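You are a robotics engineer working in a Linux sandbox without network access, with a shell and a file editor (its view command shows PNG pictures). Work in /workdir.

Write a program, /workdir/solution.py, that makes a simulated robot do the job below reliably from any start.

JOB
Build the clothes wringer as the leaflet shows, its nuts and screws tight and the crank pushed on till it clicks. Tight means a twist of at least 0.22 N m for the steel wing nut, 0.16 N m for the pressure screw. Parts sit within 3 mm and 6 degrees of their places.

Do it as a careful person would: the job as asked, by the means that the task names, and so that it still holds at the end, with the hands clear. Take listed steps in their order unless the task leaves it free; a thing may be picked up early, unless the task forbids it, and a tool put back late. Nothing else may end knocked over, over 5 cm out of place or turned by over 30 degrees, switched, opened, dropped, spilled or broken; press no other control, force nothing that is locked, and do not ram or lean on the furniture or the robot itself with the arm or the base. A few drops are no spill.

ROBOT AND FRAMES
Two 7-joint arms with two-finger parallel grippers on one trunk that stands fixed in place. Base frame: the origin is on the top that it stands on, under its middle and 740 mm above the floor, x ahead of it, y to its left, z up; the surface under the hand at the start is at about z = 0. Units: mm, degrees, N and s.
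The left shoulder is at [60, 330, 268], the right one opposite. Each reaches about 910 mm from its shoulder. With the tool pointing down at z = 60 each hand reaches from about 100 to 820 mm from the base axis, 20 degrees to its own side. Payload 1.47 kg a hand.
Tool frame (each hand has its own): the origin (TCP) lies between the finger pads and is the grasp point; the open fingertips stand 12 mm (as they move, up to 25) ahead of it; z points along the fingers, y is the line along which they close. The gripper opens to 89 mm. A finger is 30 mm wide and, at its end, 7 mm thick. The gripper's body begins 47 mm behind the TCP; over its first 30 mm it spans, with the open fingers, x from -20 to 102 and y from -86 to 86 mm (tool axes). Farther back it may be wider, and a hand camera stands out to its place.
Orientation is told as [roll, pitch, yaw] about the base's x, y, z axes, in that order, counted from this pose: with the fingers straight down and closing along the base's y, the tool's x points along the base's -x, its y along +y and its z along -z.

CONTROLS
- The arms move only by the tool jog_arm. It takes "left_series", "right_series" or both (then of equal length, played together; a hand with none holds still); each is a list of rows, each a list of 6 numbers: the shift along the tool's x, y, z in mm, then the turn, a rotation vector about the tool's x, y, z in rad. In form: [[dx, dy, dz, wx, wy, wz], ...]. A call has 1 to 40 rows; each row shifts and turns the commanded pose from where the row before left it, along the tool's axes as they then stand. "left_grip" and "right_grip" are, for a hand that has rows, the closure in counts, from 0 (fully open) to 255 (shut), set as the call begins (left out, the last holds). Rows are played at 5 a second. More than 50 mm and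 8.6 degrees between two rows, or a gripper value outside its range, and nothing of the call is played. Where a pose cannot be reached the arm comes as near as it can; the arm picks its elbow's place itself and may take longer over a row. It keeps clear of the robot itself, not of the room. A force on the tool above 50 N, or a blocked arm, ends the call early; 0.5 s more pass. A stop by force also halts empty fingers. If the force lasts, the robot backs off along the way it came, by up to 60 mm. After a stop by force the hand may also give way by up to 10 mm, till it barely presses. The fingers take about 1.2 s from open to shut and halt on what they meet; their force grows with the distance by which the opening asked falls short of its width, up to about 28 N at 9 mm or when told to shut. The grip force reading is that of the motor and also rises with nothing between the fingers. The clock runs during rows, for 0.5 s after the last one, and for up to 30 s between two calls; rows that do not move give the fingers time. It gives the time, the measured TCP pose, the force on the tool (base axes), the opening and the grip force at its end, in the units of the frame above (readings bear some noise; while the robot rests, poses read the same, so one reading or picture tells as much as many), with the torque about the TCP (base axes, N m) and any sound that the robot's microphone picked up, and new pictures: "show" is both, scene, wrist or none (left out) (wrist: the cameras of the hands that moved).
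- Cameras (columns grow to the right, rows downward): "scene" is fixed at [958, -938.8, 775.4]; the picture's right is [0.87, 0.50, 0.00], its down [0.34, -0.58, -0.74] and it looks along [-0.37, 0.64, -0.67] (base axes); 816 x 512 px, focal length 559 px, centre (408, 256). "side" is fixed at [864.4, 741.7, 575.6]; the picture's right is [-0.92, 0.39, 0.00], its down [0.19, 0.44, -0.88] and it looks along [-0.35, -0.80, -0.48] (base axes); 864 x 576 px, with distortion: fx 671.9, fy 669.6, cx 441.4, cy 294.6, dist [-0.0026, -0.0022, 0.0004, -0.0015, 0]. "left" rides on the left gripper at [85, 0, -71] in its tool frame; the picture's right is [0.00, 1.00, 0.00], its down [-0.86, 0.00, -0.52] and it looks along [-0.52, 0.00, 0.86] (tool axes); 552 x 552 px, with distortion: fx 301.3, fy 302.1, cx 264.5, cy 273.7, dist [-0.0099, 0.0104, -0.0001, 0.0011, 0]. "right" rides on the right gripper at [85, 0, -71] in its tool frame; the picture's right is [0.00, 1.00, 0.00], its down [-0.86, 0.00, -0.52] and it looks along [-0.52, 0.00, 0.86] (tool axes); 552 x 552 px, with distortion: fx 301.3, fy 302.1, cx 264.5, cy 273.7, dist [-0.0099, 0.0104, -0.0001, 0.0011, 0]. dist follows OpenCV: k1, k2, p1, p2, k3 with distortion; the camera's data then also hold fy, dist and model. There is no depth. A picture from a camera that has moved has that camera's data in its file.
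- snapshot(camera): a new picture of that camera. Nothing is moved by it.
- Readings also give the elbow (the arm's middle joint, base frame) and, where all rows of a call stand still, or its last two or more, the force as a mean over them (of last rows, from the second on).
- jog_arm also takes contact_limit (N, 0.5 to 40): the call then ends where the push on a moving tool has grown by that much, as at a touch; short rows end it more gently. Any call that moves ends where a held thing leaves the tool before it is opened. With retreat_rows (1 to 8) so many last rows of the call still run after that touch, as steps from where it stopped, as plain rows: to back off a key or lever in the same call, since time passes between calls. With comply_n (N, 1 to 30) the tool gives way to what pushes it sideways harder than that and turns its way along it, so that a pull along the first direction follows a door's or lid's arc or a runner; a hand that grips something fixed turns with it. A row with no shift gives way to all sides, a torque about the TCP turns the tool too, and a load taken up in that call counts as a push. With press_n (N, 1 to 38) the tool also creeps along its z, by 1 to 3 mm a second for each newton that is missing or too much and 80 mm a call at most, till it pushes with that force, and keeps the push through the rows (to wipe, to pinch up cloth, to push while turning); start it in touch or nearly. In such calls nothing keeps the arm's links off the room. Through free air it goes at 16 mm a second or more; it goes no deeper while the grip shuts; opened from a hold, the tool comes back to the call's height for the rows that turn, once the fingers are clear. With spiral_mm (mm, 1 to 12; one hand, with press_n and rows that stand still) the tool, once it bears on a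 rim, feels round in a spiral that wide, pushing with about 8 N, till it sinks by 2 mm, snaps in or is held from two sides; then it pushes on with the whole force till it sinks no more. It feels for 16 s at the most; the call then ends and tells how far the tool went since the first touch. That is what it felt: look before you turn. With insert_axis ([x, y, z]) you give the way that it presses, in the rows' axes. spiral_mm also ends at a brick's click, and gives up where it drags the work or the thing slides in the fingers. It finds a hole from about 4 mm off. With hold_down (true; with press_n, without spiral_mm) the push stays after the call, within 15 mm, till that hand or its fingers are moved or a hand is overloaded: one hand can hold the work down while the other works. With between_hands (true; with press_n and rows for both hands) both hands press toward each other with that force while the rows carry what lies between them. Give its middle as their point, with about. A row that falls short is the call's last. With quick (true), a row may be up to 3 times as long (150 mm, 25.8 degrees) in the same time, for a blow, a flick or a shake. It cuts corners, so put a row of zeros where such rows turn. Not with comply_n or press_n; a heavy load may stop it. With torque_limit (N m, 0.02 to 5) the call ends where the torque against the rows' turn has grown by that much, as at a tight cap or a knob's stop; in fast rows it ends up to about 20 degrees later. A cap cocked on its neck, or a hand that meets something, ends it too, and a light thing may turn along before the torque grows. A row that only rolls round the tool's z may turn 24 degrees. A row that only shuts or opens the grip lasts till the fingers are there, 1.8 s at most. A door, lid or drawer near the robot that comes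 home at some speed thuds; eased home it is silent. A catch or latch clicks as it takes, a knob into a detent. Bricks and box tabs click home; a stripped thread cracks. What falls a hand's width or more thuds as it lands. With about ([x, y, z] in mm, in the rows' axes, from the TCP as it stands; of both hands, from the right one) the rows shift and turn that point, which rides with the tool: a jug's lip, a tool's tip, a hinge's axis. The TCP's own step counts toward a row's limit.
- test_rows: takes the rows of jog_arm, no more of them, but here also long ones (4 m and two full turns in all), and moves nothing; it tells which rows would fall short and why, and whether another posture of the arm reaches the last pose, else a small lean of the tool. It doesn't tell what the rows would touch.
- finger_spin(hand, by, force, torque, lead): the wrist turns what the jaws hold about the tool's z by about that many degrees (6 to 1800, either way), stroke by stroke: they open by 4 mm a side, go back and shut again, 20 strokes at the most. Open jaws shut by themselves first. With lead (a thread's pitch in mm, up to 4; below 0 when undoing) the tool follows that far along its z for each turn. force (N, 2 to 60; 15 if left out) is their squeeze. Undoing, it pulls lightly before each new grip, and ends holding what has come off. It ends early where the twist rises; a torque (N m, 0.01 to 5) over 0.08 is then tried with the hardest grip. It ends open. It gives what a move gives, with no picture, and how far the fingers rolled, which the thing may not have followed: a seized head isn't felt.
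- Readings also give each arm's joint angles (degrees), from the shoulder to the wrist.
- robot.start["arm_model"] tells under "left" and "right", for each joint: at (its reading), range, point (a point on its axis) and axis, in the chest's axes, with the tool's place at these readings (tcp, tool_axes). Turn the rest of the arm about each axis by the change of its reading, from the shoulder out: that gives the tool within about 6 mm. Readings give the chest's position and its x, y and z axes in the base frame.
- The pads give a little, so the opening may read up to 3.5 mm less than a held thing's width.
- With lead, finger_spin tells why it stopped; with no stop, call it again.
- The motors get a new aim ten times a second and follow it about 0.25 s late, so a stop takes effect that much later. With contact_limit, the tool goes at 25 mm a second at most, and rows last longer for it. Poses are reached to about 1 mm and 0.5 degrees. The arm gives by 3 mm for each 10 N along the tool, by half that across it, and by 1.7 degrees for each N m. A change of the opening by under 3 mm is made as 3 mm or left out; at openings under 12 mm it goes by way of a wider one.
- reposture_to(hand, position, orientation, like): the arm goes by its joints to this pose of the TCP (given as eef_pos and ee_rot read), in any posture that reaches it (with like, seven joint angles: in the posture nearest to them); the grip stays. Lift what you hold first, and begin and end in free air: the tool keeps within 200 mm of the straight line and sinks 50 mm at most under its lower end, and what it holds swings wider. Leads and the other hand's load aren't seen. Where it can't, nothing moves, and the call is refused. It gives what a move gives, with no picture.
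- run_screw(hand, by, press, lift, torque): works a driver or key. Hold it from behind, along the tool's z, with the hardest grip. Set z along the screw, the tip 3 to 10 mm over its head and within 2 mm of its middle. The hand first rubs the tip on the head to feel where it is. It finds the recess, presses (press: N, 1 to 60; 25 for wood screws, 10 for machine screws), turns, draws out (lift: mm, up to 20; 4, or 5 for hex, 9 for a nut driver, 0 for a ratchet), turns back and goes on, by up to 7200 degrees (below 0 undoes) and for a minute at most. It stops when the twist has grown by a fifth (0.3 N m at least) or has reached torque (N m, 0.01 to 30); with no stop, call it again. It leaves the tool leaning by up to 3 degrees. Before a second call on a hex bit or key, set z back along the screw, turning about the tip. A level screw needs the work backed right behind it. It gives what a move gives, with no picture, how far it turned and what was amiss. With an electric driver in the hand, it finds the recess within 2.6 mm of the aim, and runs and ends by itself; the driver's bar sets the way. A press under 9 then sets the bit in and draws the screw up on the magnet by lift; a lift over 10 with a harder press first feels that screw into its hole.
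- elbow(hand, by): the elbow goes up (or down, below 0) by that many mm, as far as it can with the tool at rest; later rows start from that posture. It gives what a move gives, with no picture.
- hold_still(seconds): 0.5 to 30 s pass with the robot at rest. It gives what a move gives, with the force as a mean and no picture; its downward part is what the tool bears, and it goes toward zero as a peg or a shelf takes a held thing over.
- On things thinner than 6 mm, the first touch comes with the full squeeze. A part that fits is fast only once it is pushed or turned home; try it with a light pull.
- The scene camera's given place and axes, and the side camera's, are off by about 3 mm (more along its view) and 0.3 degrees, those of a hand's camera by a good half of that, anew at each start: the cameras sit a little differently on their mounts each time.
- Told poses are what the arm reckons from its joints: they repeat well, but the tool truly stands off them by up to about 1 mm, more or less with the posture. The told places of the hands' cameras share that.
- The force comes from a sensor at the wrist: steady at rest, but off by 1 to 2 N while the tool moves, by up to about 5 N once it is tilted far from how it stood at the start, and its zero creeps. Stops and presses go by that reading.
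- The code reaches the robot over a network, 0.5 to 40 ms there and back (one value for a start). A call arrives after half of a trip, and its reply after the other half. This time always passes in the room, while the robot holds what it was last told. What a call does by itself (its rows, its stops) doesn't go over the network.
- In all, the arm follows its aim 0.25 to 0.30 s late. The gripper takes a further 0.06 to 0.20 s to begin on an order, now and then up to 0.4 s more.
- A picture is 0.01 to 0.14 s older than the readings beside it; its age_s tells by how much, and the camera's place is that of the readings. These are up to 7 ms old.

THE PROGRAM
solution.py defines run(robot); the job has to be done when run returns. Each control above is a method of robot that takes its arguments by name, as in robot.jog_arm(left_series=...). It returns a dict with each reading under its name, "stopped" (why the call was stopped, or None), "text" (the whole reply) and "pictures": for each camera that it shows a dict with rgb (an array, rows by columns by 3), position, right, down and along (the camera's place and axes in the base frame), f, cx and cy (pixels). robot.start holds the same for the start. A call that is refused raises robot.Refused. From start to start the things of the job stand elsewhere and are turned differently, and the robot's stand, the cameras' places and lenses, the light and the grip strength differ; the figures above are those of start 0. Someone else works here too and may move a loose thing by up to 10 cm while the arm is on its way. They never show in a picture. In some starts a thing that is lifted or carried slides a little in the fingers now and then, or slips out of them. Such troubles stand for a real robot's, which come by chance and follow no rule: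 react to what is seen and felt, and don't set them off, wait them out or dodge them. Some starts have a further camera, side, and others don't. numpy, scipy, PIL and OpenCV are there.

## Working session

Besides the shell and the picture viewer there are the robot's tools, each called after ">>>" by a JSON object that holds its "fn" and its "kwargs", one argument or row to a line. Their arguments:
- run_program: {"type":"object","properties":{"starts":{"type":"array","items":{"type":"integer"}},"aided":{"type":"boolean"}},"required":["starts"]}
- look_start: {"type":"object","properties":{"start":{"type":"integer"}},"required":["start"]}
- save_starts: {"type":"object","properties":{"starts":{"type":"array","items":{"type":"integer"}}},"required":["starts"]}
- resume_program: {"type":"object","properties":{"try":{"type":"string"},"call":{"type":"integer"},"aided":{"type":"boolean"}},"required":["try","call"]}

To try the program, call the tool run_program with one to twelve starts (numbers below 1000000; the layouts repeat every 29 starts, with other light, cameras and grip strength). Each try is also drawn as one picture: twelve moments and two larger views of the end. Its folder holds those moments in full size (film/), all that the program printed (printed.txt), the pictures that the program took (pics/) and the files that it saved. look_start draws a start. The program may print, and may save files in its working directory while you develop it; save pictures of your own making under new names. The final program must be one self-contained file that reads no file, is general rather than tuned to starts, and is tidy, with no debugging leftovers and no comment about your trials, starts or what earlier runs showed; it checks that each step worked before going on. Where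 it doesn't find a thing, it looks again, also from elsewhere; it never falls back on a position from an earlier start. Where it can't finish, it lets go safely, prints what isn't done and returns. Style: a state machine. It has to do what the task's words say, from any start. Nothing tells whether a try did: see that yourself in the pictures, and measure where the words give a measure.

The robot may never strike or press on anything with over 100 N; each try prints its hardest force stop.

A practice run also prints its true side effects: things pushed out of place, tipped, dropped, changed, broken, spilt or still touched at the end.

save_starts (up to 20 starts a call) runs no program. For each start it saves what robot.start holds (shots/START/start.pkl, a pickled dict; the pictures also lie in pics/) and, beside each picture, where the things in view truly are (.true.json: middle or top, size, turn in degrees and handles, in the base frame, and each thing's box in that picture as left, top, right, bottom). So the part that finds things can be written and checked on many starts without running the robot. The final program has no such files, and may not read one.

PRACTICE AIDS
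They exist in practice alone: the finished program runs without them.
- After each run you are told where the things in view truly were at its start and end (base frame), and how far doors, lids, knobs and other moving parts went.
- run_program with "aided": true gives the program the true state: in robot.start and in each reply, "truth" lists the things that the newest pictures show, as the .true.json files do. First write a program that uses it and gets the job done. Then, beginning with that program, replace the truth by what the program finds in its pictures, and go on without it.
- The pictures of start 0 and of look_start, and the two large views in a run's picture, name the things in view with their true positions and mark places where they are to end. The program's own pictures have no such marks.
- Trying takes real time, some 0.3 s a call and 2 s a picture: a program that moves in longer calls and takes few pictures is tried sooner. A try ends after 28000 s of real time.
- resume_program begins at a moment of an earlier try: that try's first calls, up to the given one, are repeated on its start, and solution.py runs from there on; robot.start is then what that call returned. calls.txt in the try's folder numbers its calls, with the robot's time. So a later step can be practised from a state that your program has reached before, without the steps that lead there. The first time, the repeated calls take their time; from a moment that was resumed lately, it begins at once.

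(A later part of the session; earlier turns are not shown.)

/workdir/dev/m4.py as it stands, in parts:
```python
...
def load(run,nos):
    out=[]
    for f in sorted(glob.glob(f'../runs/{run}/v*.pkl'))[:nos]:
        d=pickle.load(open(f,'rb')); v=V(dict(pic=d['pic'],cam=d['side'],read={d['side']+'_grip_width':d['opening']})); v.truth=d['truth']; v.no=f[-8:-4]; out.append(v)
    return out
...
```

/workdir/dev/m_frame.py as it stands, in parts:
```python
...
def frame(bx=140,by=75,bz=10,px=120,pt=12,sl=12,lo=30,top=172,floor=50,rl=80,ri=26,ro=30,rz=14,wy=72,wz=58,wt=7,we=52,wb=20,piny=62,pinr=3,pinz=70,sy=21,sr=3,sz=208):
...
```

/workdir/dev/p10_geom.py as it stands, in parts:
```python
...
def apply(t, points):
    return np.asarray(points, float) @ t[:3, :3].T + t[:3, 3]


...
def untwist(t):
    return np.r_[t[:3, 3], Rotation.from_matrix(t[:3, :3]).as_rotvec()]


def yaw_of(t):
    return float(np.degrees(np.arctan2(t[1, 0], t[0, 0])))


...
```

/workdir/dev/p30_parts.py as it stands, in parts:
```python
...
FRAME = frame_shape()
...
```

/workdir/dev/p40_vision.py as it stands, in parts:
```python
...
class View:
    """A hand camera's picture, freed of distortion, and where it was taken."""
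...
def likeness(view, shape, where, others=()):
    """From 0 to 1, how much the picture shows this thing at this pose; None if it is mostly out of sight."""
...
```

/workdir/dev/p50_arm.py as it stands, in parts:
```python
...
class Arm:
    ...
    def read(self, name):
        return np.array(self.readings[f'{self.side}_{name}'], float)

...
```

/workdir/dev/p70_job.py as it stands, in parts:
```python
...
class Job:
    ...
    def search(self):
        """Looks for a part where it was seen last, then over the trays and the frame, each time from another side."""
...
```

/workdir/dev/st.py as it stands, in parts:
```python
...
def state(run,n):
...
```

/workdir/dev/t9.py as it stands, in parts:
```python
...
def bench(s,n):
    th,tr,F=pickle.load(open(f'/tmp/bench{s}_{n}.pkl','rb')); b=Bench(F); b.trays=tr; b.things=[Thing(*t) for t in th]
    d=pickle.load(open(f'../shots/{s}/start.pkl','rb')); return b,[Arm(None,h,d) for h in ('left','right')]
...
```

View /workdir/pics/m.png

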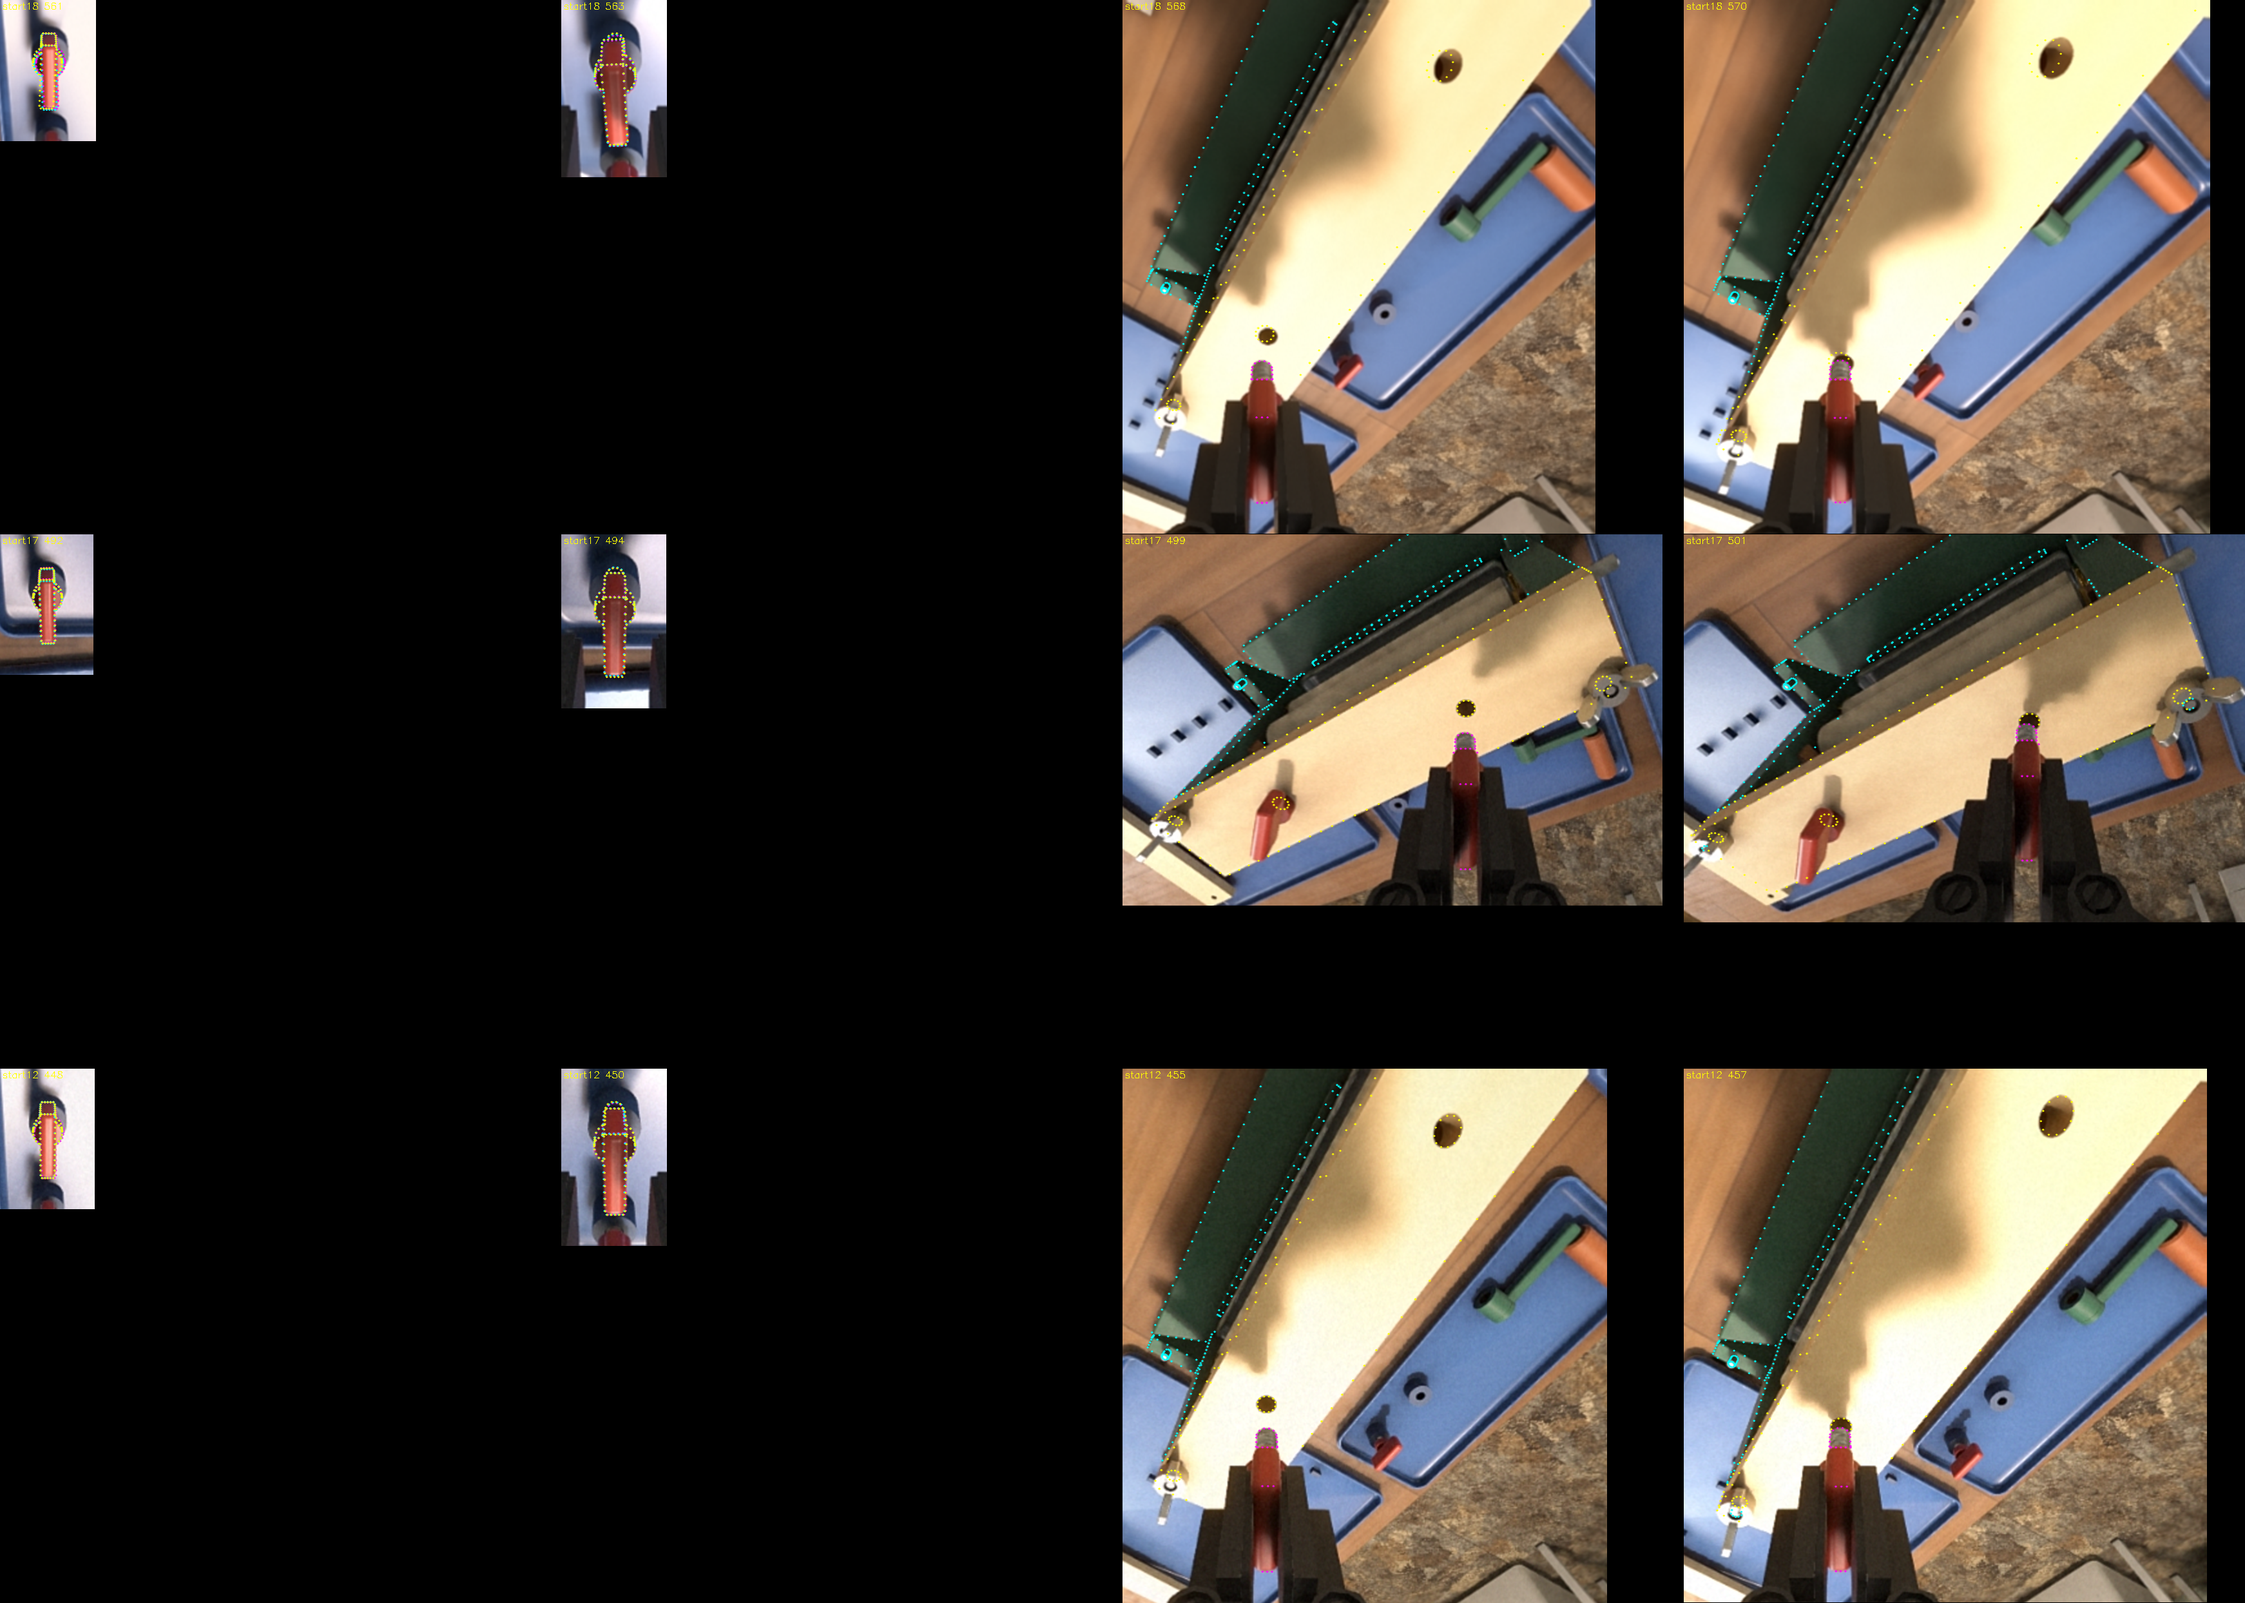

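```bash
cd /workdir/dev; cat > t53.py <<'E'
from lib import *
from st import *
import re
for run in sorted(glob.glob('/workdir/runs/01[69]_start*')):
    run=os.path.basename(run); L=open(f'/workdir/runs/{run}/log.txt').read()
    n=int(re.findall(r'\[(\d+) t=\d+ r=\d+\] choose',L)[0]); j=state(run,n)
    nos=sorted(int(f[-8:-4]) for f in glob.glob(f'/workdir/runs/{run}/v*.pkl') if int(f[-8:-4])<=n)
    out=[]
    for k,no in enumerate(nos):
        d=pickle.load(open(f'/workdir/runs/{run}/v{no:04d}.pkl','rb')); a=getattr(j,d['side'])
        v=View(d['pic'],d['opening'],a.mount,a.shift)
        if k in (1,2,3,5,6,7): out.append(round(likeness(v,FRAME,j.bench.frame) or 0,2))
    s=[1,1,1,57.3,57.3,57.3]
    print(run[4:].ljust(8),'L',(untwist(j.left.mount)*s).round(1),'R',(untwist(j.right.mount)*s).round(1),'sh',(apply(j.right.shift,j.bench.frame[:3,3])-j.bench.frame[:3,3]).round(1),round(yaw_of(j.right.shift),1),out,re.search(r'frame err (\[.*?\])',L)[1], 'fz',round(j.bench.frame[2,3],1))
E
python t53.py
```

```text
start0   L [0.2 0.9 2.1 0.  0.1 0. ] R [-0.9  1.3  0.6  0.   0.   0. ] sh [ 0.9 -0.2  0. ] 0.1 [0.52, 0.61, 0.52, 0.52, 0.57, 0.48] [-0.6 -0.2] fz 0.4
start1   L [0.2 0.5 0.5 0.2 0.  0. ] R [-1.2 -0.5 -0.5 -0.  -0.1 -0. ] sh [0.2 0.4 0. ] 0.2 [0.54, 0.62, 0.51, 0.56, 0.58, 0.51] [-0.1 -0.4] fz 0.3
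start14  L [-0.7  0.4  4.   0.1 -0.   0. ] R [ 0.1  1.2 -0.7  0.1 -0.1 -0. ] sh [-0.3 -1.2  0.2] -0.3 [0.54, 0.61, 0.49, 0.49, 0.56, 0.49] [0.  0.2] fz 0.5
start2   L [ 1.3 -0.8 -0.9 -0.   0.  -0. ] R [ 0.1  0.6  0.6 -0.   0.1  0. ] sh [-1.   0.2 -0. ] -0.1 [0.47, 0.59, 0.47, 0.53, 0.58, 0.46] [0.7 0.7] fz 1.1
start23  L [ 0.4 -1.1  1.8 -0.1 -0.1 -0.1] R [ 0.8 -1.1 -0.2  0.2  0.1  0. ] sh [-0.2  0.5 -0.1] 0.2 [0.46, 0.59, 0.42, 0.46, 0.52, 0.4] [ 0.1 -0.3] fz 1.3
start26  L [-1.4 -0.5 -2.3  0.2  0.1  0.1] R [ 1.6 -0.2 -0.5  0.1  0.1  0. ] sh [-0.2  1.1  0. ] -0.0 [0.36, 0.57, 0.25, 0.52, 0.57, 0.45] [ 1.6 -0.8] fz -0.2
start3   L [ 0.4  0.4 -0.3  0.1  0.1  0. ] R [ 0.9 -0.2 -1.9  0.1 -0.  -0. ] sh [-0.3  0.8  0.2] -0.1 [0.51, 0.54, 0.44, 0.52, 0.53, 0.46] [-0.1  0.2] fz -0.5
start4   L [-0.8  0.4 -1.7  0.1  0.   0. ] R [-0.6 -0.1  0.4  0.2 -0.1 -0. ] sh [-0.2 -0.2 -0. ] -0.2 [0.48, 0.59, 0.45, 0.54, 0.56, 0.43] [ 0.8 -0.7] fz 1.2
start5   L [-0.2 -0.3 -0.8  0.2  0.1  0. ] R [ 1.7 -0.6 -1.7 -0.1  0.  -0. ] sh [-0.8 -0.1  0.1] -0.3 [0.39, 0.45, 0.36, 0.51, 0.55, 0.52] [0.6 0.1] fz -1.0
start7   L [-0.7 -0.1  3.7  0.1 -0.   0. ] R [ 0.9  0.7 -2.   0.1 -0.1 -0.1] sh [ 0.4 -0.2  0.2] 0.1 [0.49, 0.6, 0.47, 0.5, 0.55, 0.44] [ 0.6 -1.3] fz -0.5
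start8   L [ 0.2  0.4  3.5  0.1 -0.1 -0. ] R [ 0.1  1.  -0.5  0.  -0.  -0. ] sh [ 1.5 -0.7  0.1] -0.1 [0.53, 0.61, 0.48, 0.55, 0.57, 0.51] [-1.2 -0.1] fz -0.1
start9   L [0.5 0.5 0.6 0.1 0.1 0. ] R [0.  0.8 0.9 0.1 0.2 0.1] sh [ 0.8 -0.3 -0. ] 0.1 [0.53, 0.58, 0.49, 0.56, 0.57, 0.48] [-0.7 -0.4] fz 1.0
start11  L [-0.3 -0.3 -1.8  0.1  0.   0. ] R [-1.   1.2 -2.8  0.  -0.1 -0. ] sh [1.5 0.7 0.1] -0.1 [0.42, 0.49, 0.42, 0.53, 0.59, 0.51] [0.2 0.4] fz -0.0
start12  L [-0.7  1.3  0.2 -0.1 -0.   0. ] R [-0.7 -1.2  2.9  0.1 -0.1 -0. ] sh [-0.1 -0.5 -0.1] 0.3 [0.43, 0.53, 0.46, 0.51, 0.59, 0.42] [0.2 0.4] fz -0.0
start13  L [-2.1  0.5 -0.3 -0.1 -0.1  0. ] R [ 1.1  0.8 -0.3  0.1 -0.  -0. ] sh [-0.1 -0.5  0. ] -0.4 [0.49, 0.62, 0.5, 0.54, 0.58, 0.5] [0.1 0.9] fz -0.0
start17  L [-1.2 -0.8 -1.7  0.1  0.   0. ] R [-0.3  1.3 -0.6  0.2 -0.1 -0. ] sh [0.5 1.2 0. ] -0.1 [0.49, 0.59, 0.45, 0.52, 0.57, 0.47] [-1.1 -0.1] fz -0.0
start18  L [ 0.1  0.7  1.5  0.1 -0.2 -0.1] R [ 0.3 -0.6  1.4  0.2 -0.1 -0. ] sh [-0.7 -1.4 -0. ] 0.2 [0.14, 0.11, 0.39, 0.39, 0.59, 0.23] [1.7 2.5] fz 0.0
start19  L [ 0.2 -0.5  0.3  0.  -0.  -0. ] R [0.4 0.3 1.3 0.1 0.  0. ] sh [ 0.   1.5 -0. ] 0.3 [0.49, 0.61, 0.48, 0.55, 0.61, 0.49] [-0.7 -0.3] fz 0.0
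start20  L [-1.8  1.1 -1.8  0.  -0.   0. ] R [ 0.9 -1.   1.3  0.1  0.2  0. ] sh [-0.8 -0.3 -0.1] 0.4 [0.46, 0.57, 0.45, 0.43, 0.56, 0.35] [-0.1 -0.2] fz -0.1
start21  L [ 0.4  1.5 -1.4  0.   0.1  0. ] R [-0.3  1.5  1.1 -0.1 -0.2 -0.1] sh [-0.3 -1.2 -0.1] 0.0 [0.46, 0.57, 0.46, 0.55, 0.57, 0.53] [-0.   0.1] fz -0.1
start24  L [-0.7 -0.5 -0.7  0.1 -0.1 -0. ] R [ 1.3  0.9 -3.   0.1 -0.1 -0.1] sh [0.6 0.8 0.1] 0.1 [0.52, 0.55, 0.48, 0.52, 0.56, 0.52] [-1.  -0.5] fz -0.0
start25  L [-0.5 -1.3 -1.3 -0.1  0.2  0.1] R [ 0.3 -0.3  0.2  0.   0.1  0. ] sh [ 0.4  1.1 -0. ] -0.0 [0.54, 0.59, 0.48, 0.55, 0.61, 0.51] [-0.8  0. ] fz -0.0
start27  L [-0.5 -1.1  0.1  0.1 -0.2 -0.1] R [-1.2 -0.7 -3.6 -0.1 -0.1 -0. ] sh [-0.7 -0.6  0.1] 0.0 [0.48, 0.56, 0.39, 0.55, 0.57, 0.44] [1.6 2.2] fz 0.0
start28  L [-0.1 -0.4 -0.1  0.2  0.1  0. ] R [-0.5  0.4  2.   0.2  0.1  0. ] sh [-1.6 -0.4 -0. ] 0.1 [0.52, 0.61, 0.49, 0.54, 0.56, 0.5] [-0.5  0.2] fz 0.0
```

```bash
cd /workdir/dev; wc -l p*.py; cat p10_geom.py p20_shape.py
```

```text
   74 p10_geom.py
  146 p20_shape.py
  144 p30_parts.py
  266 p40_vision.py
  223 p50_arm.py
  441 p60_plan.py
  181 p65_way.py
  476 p70_job.py
 1951 total
import functools
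import itertools
import re
from dataclasses import dataclass

import cv2
import numpy as np
from scipy import fft
from scipy.spatial.transform import Rotation

X, Y, Z = np.eye(3)
DOWN = np.diag([-1.0, 1.0, -1.0])


# ---------------------------------------------------------------- poses

def rot(axis, degrees):
    return Rotation.from_rotvec(np.radians(degrees) * np.asarray(axis, float)).as_matrix()


def pose(position=(0, 0, 0), rotation=None):
    result = np.eye(4)
    result[:3, 3] = position
    if rotation is not None:
        result[:3, :3] = rotation
    return result


def flat(x, y, z, yaw):
    return pose((x, y, z), rot(Z, yaw))


def inverse(t):
    return pose(-t[:3, :3].T @ t[:3, 3], t[:3, :3].T)


def apply(t, points):
    return np.asarray(points, float) @ t[:3, :3].T + t[:3, 3]


def shifted(t, offset):
    return pose(t[:3, 3] + offset, t[:3, :3])


def twist(step):
    """The pose for a small shift (mm) and turn (rad)."""
    return pose(step[:3], Rotation.from_rotvec(step[3:]).as_matrix())


def untwist(t):
    return np.r_[t[:3, 3], Rotation.from_matrix(t[:3, :3]).as_rotvec()]


def yaw_of(t):
    return float(np.degrees(np.arctan2(t[1, 0], t[0, 0])))


def tilt_of(t):
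    return float(np.degrees(np.arccos(np.clip(t[2, 2], -1, 1))))


def wrap(degrees, period=360.0):
    return (degrees + period / 2) % period - period / 2


def gap(a, b):
    """Distance (mm) and angle (degrees) between two poses."""
    step = untwist(inverse(a) @ b)
    return float(np.linalg.norm(step[:3])), float(np.degrees(np.linalg.norm(step[3:])))


def unit(v):
    v = np.asarray(v, float)
    return v / np.maximum(np.linalg.norm(v, axis=-1, keepdims=True), 1e-9)
# ---------------------------------------------------------------- solid models

class Prism:
    """A convex outline, drawn in the two axes that follow `axis`, pulled out along it."""

    def __init__(self, outline, axis, low, high, paint=None):
        outline = np.asarray(outline, float)
        side = np.roll(outline, -1, 0) - outline
        if np.sum(outline[:, 0] * side[:, 1] - outline[:, 1] * side[:, 0]) < 0:
            outline = outline[::-1]
            side = np.roll(outline, -1, 0) - outline
        self.along, self.across = np.eye(3)[axis], np.eye(3)[[(axis + 1) % 3, (axis + 2) % 3]]
        self.low, self.high, self.paint = min(low, high), max(low, high), paint
        self.ring = outline @ self.across
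        self.walls = unit(np.c_[side[:, 1], -side[:, 0]]) @ self.across
        self.normals = np.vstack([self.walls, -self.along, self.along])
        self.offsets = np.r_[np.sum(self.walls * self.ring, 1), -self.low, self.high]
        self.corners = np.vstack([self.ring + self.along * self.low, self.ring + self.along * self.high])

    def edges(self, spacing):
        """Rows of a point, the piece of edge that it stands for and the normals of the faces that meet there."""
        count = len(self.ring)
        for i in range(count):
            j = (i + 1) % count
            yield self.line(i, i + count, self.walls[i - 1], self.walls[i], spacing)
            yield self.line(i, j, self.walls[i], -self.along, spacing)
            yield self.line(i + count, j + count, self.walls[i], self.along, spacing)

    def line(self, i, j, first, second, spacing):
        a, b = self.corners[i], self.corners[j]
        length = np.linalg.norm(b - a)
        count = max(1, int(round(length / min(spacing, max(length / 5, 1.5)))))
        points = a + np.outer((np.arange(count) + 0.5) / count, b - a)
        return np.hstack([points, np.tile(np.r_[(b - a) / count, first, second], (count, 1))])

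    def outline(self, eye, spacing):
        return np.zeros((0, 12))

    def inner(self):
        """Points well inside, more of them in a larger solid."""
        middle, size = self.corners.mean(0), np.sort(np.ptp(self.corners, axis=0))
        count = int(np.clip(size[1] * size[2] / 120, 2, 40))
        mix = np.random.default_rng(0).dirichlet(np.full(len(self.corners), 1.5 / len(self.corners)), count)
        return middle + 0.7 * (mix @ self.corners - middle)


class Cylinder(Prism):
    def __init__(self, centre, radius, axis, low, high, paint=None, rims=(True, True)):
        angles = np.arange(16) * np.pi / 8
        super().__init__(np.asarray(centre) + radius * np.c_[np.cos(angles), np.sin(angles)], axis, low, high, paint)
        self.centre, self.radius, self.rims = np.asarray(centre, float) @ self.across, radius, rims

    def edges(self, spacing):
        for height, sign, shown in zip((self.low, self.high), (-1, 1), self.rims):
            if shown:
                yield circle(self.centre + self.along * height, self.radius, self.along * sign, self.across)

    def outline(self, eye, spacing):
        """The two lines along which the round wall turns away from the eye."""
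        toward = eye - self.centre - self.along * (eye @ self.along)
        sine = min(self.radius / max(np.linalg.norm(toward), 1e-6), 0.999)
        toward = unit(toward)
        length = self.high - self.low
        count = max(2, int(round(length / min(spacing, max(length / 5, 1.5)))))
        heights = self.low + (np.arange(count) + 0.5) / count * length
        rows = []
        for sign in (-1, 1):
            out = toward * sine + sign * np.cross(self.along, toward) * np.sqrt(1 - sine ** 2)
            points = self.centre + out * self.radius + np.outer(heights, self.along)
            rows.append(np.hstack([points, np.tile(np.r_[self.along * length / count, out, toward], (count, 1))]))
        return np.vstack(rows)


def circle(centre, radius, normal, across, hole=False):
    count = int(np.clip(radius * 3, 12, 24))
    angles = (np.arange(count) + 0.5) * 2 * np.pi / count
    out = np.c_[np.cos(angles), np.sin(angles)] @ across
    face = np.tile(normal, (count, 1))
    pieces = np.cross(face, out) * 2 * np.pi * radius / count
    return np.hstack([centre + radius * out, pieces, face if hole else out, face])


def box(xs, ys, zs, paint=None):
    return Prism([(xs[0], ys[0]), (xs[1], ys[0]), (xs[1], ys[1]), (xs[0], ys[1])], 2, zs[0], zs[1], paint)


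def hole(x, y, z, radius, facing=1):
    return circle(np.array([x, y, z], float), radius, Z * facing, np.eye(3)[:2], hole=True)


def ring_of(paint, radius, z):
    return [(paint, rot(Z, angle) @ (radius, 0, z)) for angle in range(30, 360, 60)]


class Shape:
    """A union of convex solids, with points along its true edges, which may be rounded, and spots of paint."""

    def __init__(self, solids, marks=(), spacing=8.0, rounding=0.0, spots=()):
        self.solids, self.spacing, self.rounding = solids, spacing, rounding
        self.normals = np.vstack([s.normals for s in self.solids])
        self.offsets = np.concatenate([s.offsets for s in self.solids])
        self.starts = np.cumsum([0] + [len(s.offsets) for s in self.solids[:-1]])
        self.corners = np.vstack([s.corners for s in self.solids])
        self.low, self.high = self.corners.min(0), self.corners.max(0)
        rows = np.vstack([edge for s in solids for edge in s.edges(spacing)])
        self.skin = np.vstack([self.corners, rows[:, :3]] + [s.outline(eye, spacing)[:, :3] for s in solids
                                                            for eye in 1e4 * np.eye(3)])
        filled = sum(self.contains(rows[:, :3] + 0.4 * (a * rows[:, 6:9] + b * rows[:, 9:]), 0.0).astype(int)
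                     for a, b in ((1, 1), (1, -1), (-1, 1)))
        concave = filled == 2
        rows[concave, 6:] = np.tile(rows[concave, 6:9], 2)
        self.rows = np.vstack([rows[filled % 2 == 0], *marks])
        painted = [(s.paint, point) for s in solids if s.paint for point in s.inner()] + list(spots)
        self.paints = np.array([paint for paint, _ in painted])
        self.inner = np.array([point for _, point in painted]).reshape(-1, 3)

    def depth(self, points):
        """How far each point lies outside the shape, by the nearest face plane; negative inside."""
        return np.maximum.reduceat(points @ self.normals.T - self.offsets, self.starts, axis=1).min(1)

    def contains(self, points, margin):
        return self.depth(points) < margin

    def blocks(self, eye, points, margin=-0.25):
        """Whether the shape, grown by the margin, stands between the eye and each point."""
        rate = (points - eye) @ self.normals.T
        room = self.offsets + margin - self.normals @ eye
        cross = room / np.where(np.abs(rate) < 1e-9, 1e-9, rate)
        enter = np.maximum.reduceat(np.where(rate <= -1e-9, cross, 0.0), self.starts, axis=1)
        leave = np.minimum.reduceat(np.where(rate > -1e-9, cross, 1.0), self.starts, axis=1)
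        return (enter < np.minimum(leave, 1.0)).any(1)

    def seen(self, eye):
        """Points and tangents of the edges that face an eye given in the shape's own axes."""
        rows = np.vstack([self.rows] + [s.outline(eye, self.spacing) for s in self.solids])
        points, tangents, first, second = np.split(rows, 4, axis=1)
        sight, middle = unit(eye - points), first + second
        facing = np.c_[np.sum(sight * first, 1), np.sum(sight * second, 1)]
        grazed = unit(np.cross(tangents, sight))
        grazed *= np.sign(np.sum(grazed * middle, 1, keepdims=True))
        inset = np.where(facing.min(1, keepdims=True) > 0.2, unit(middle), grazed)
        inset -= middle / (1 + np.sum(first * second, 1, keepdims=True))
        inset[(np.arange(len(rows)) >= len(self.rows)) | np.all(first == second, 1)] = 0
        shown = facing.max(1) > 0.08
        shown[shown] = ~self.blocks(eye, points[shown])
        return (points + self.rounding * inset)[shown], tangents[shown]
```

```bash
cd /workdir/dev; cat p30_parts.py
```

```text
# ---------------------------------------------------------------- the kit

POST = 118.0
SIDES = (1, -1)
TRAY_FLOOR, TRAY_RIBS, TRAY_RIM = 4.0, 14.0, 16.0


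def frame_shape():
    solids = [box((-140, 140), (-75, 75), (0, 12), 'green')]
    for end in SIDES:
        thick = (end * POST - 12, end * POST + 12)
        solids += [box((-90, 90), (end * 27, end * 31), (12, 16), 'green'),
                   box(thick, (-13, 13), (12, 56), 'green'),
                   Cylinder((end * POST, -end * 20), 3, 2, 184, 208)]
        for side in SIDES:
            wing = [(side * 27, 72), (side * 68, 72), (side * 68, 65), (side * 27, 25)]
            solids += [box(thick, (side * 13, side * 27), (12, 184), 'green'),
                       Prism(wing, 0, end * POST - 6, end * POST + 6, 'green'),
                       Cylinder((end * POST, side * 53), 2.5, 2, 72, 82)]
    return Shape(solids, rounding=1.8)


def pan_shape():
    walls = [box((-104, 104), (side * 23.1, side * 24.6), (-10, 10), 'grey') for side in SIDES]
    walls += [box((side * 102.5, side * 104), (-23.1, 23.1), (-10, 10), 'grey') for side in SIDES]
    return Shape(walls + [box((-102.5, 102.5), (-23.1, 23.1), (-10, -8.5), 'grey')], rounding=0.5)


def bearing_shape():
    solids = [box((-12.8, 12.8), (-6, 6), (-10, -0.7), 'brass')]
    for side in SIDES:
        solids.append(box((-12.8, 12.8), (side * 6, side * 12.2), (-10, 10), 'brass'))
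        for end in SIDES:
            solids.append(box((end * 12.8, end * 16.5), (side * 6, side * 19), (-6.5, 10), 'brass'))
        solids.append(box((side * 12.8, side * 16.5), (-6, 6), (-6.5, -0.7), 'brass'))
    return Shape(solids, spacing=3, rounding=1.3)


def saddle_shape():
    flanges = [box((end * 12.8, end * 16.5), (-19, 19), (-10, 0.3), 'brown') for end in SIDES]
    return Shape([box((-12.8, 12.8), (-12.4, 12.4), (-14, 0.3), 'brown'), Cylinder((0, 0), 4, 2, 0.3, 13, 'brown')]
                 + flanges, spacing=3, rounding=0.8)


def roller_shape(cranked):
    solids = [Cylinder((0, 0), 20, 0, -100, 100, 'white')]
    for end in SIDES:
        if cranked:
            solids += [Cylinder((0, 0), 14, 0, end * 100, end * 104.5, 'brass'),
                       Cylinder((0, 0), 12.2, 0, end * 107, end * 129, 'brass')]
        solids.append(Cylinder((0, 0), 5, 0, end * 100, 163 if cranked and end > 0 else end * 136))
    return Shape(solids, rounding=2.5)


def plank_shape(half_width, half_height, holes):
    marks = [hole(x, y, side * half_height, radius, side) for x, y, radius in holes for side in SIDES]
    return Shape([box((-130, 130), (-half_width, half_width), (-half_height, half_height), 'wood')], marks)


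def bar_shape():
    tongues = [box((end * 105, end * 130), (-12.4, 12.4), (-6, 6), 'green') for end in SIDES]
    return Shape([box((-105, 105), (-16, 16), (-6, 6), 'green')] + tongues)


def spring_shape():
    return Shape([Cylinder((0, 0), 8.4, 2, 0, 24)], [hole(0, 0, 23, 5.9), hole(0, 0, 1, 5.9, -1)], 3, 1.5,
                 ring_of('dark', 3.3, 22.5) + ring_of('steel', 7.2, 23))


def nut_shape():
    wings = [Prism([(3, side * 8), (12, side * 18), (19, side * 18), (19, side * 13), (8, side * 5)], 1, -1.75, 1.75)
             for side in SIDES]
    spots = [('steel', (side * x, 0, x + 2)) for side in SIDES for x in (10, 12, 14, 16)]
    return Shape([Cylinder((0, 0), 8, 2, 0, 8)] + wings, [hole(0, 0, 8, 3)], 2, spots=spots + ring_of('steel', 5.5, 8))


def screw_shape():
    return Shape([box((-18, 18), (-3.7, 3.7), (32, 50), 'red'), Cylinder((0, 0), 8, 2, 24.5, 32, 'red'),
                  Cylinder((0, 0), 4, 2, 0, 24.5)], spacing=3, rounding=1.0)


def crank_shape():
    return Shape([Cylinder((0, 0), 10.6, 0, -18.6, 6.3, 'green'), box((-5, 5), (10, 75.3), (-5, 5), 'green'),
                  Cylinder((70.3, 0), 11, 0, 5.5, 66, 'orange')], spacing=4)


def tray_shape(x, y, ribs=()):
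    walls = [box((-x, x), (side * (y - 4.5), side * y), (0, TRAY_RIM)) for side in SIDES]
    walls += [box((side * (x - 4.5), side * x), (-y, y), (0, TRAY_RIM)) for side in SIDES]
    return Shape(walls + [box((-x, x), (-y, y), (0, TRAY_FLOOR)), *ribs])


FRAME = frame_shape()
LARGE_TRAY = tray_shape(165, 140, [box((end * 80, end * 88), (87, 129), (0, TRAY_RIBS)) for end in SIDES])
SMALL_TRAY = tray_shape(62, 144.5)
SHAPES = {
    'frame': FRAME,
    'pan': pan_shape(),
    'bearing': bearing_shape(),
    'plain roller': roller_shape(False),
    'crank roller': roller_shape(True),
    'saddle': saddle_shape(),
    'spring': spring_shape(),
    'bar': bar_shape(),
    'beam': plank_shape(27, 8, [(end * POST, -end * 20, 3.5) for end in SIDES] + [(end * 58, 0, 4.2) for end in SIDES]),
    'nut': nut_shape(),
    'screw': screw_shape(),
    'board': plank_shape(22, 6, [(end * POST, 0, 3.6) for end in SIDES]),
    'crank': crank_shape(),
}


# ---------------------------------------------------------------- the hand

CAMERA = pose((85, 0, -71), np.array([[0, 1, 0], [-0.8557, 0, -0.5175], [-0.5175, 0, 0.8557]]).T)


def fingertip(opening):
    """How far the fingertips stand ahead of the tool's origin."""
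    return float(np.sqrt(55 ** 2 - (opening / 2 - 9) ** 2) - 30.04)


def closure(opening):
    return int(round(np.interp(opening, (0, 3.2, 7.6, 16, 26, 36.8, 46.8, 58, 68, 78.8, 88.8),
                               (255, 245, 230, 210, 180, 150, 120, 90, 60, 30, 0))))


@functools.lru_cache(maxsize=None)
def hand_shape(opening, whole=True):
    """The gripper at an opening in whole mm; if not whole, only as much as its own camera sees."""
    tip, pad = fingertip(opening), opening / 2
    knuckle = np.interp(opening, (0, 33, 44, 89), (53, 67, 70.5, 87))
    solids = [box((-28, 28), (-48, 48), (-85, -45)) if whole else box((-24, 24), (-90, 90), (-85, -49.5))]
    for side in SIDES:
        link = [(side * pad, tip - 40), (side * (pad + 22), tip - 40), (side * (pad + 30), tip - 55), (0, -50)]
        solids += [box((-15.5, 15.5), (side * pad, side * (pad + 7)), (tip - 11, tip)),
                   box((-15.5, 15.5), (side * pad, side * (pad + 14)), (tip - 40, tip - 11)),
                   Prism(link[:3] + [(side * min(pad + 4, 20), -47)], 0, -15, 15),
                   box((-8, 8), (side * 30, side * knuckle), (tip - 78, tip - 58))]
    if whole:
        solids += [box((-37, 37), (-48, 48), (-120, -85)), Cylinder((0, 0), 46, 2, -285, -120),
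                   box((-57, -31), (-16, 16), (-118, -80)), box((75, 112), (-13, 13), (-96, -62)),
                   box((28, 75), (-13, 13), (-110, -80))]
    return Shape(solids)
```

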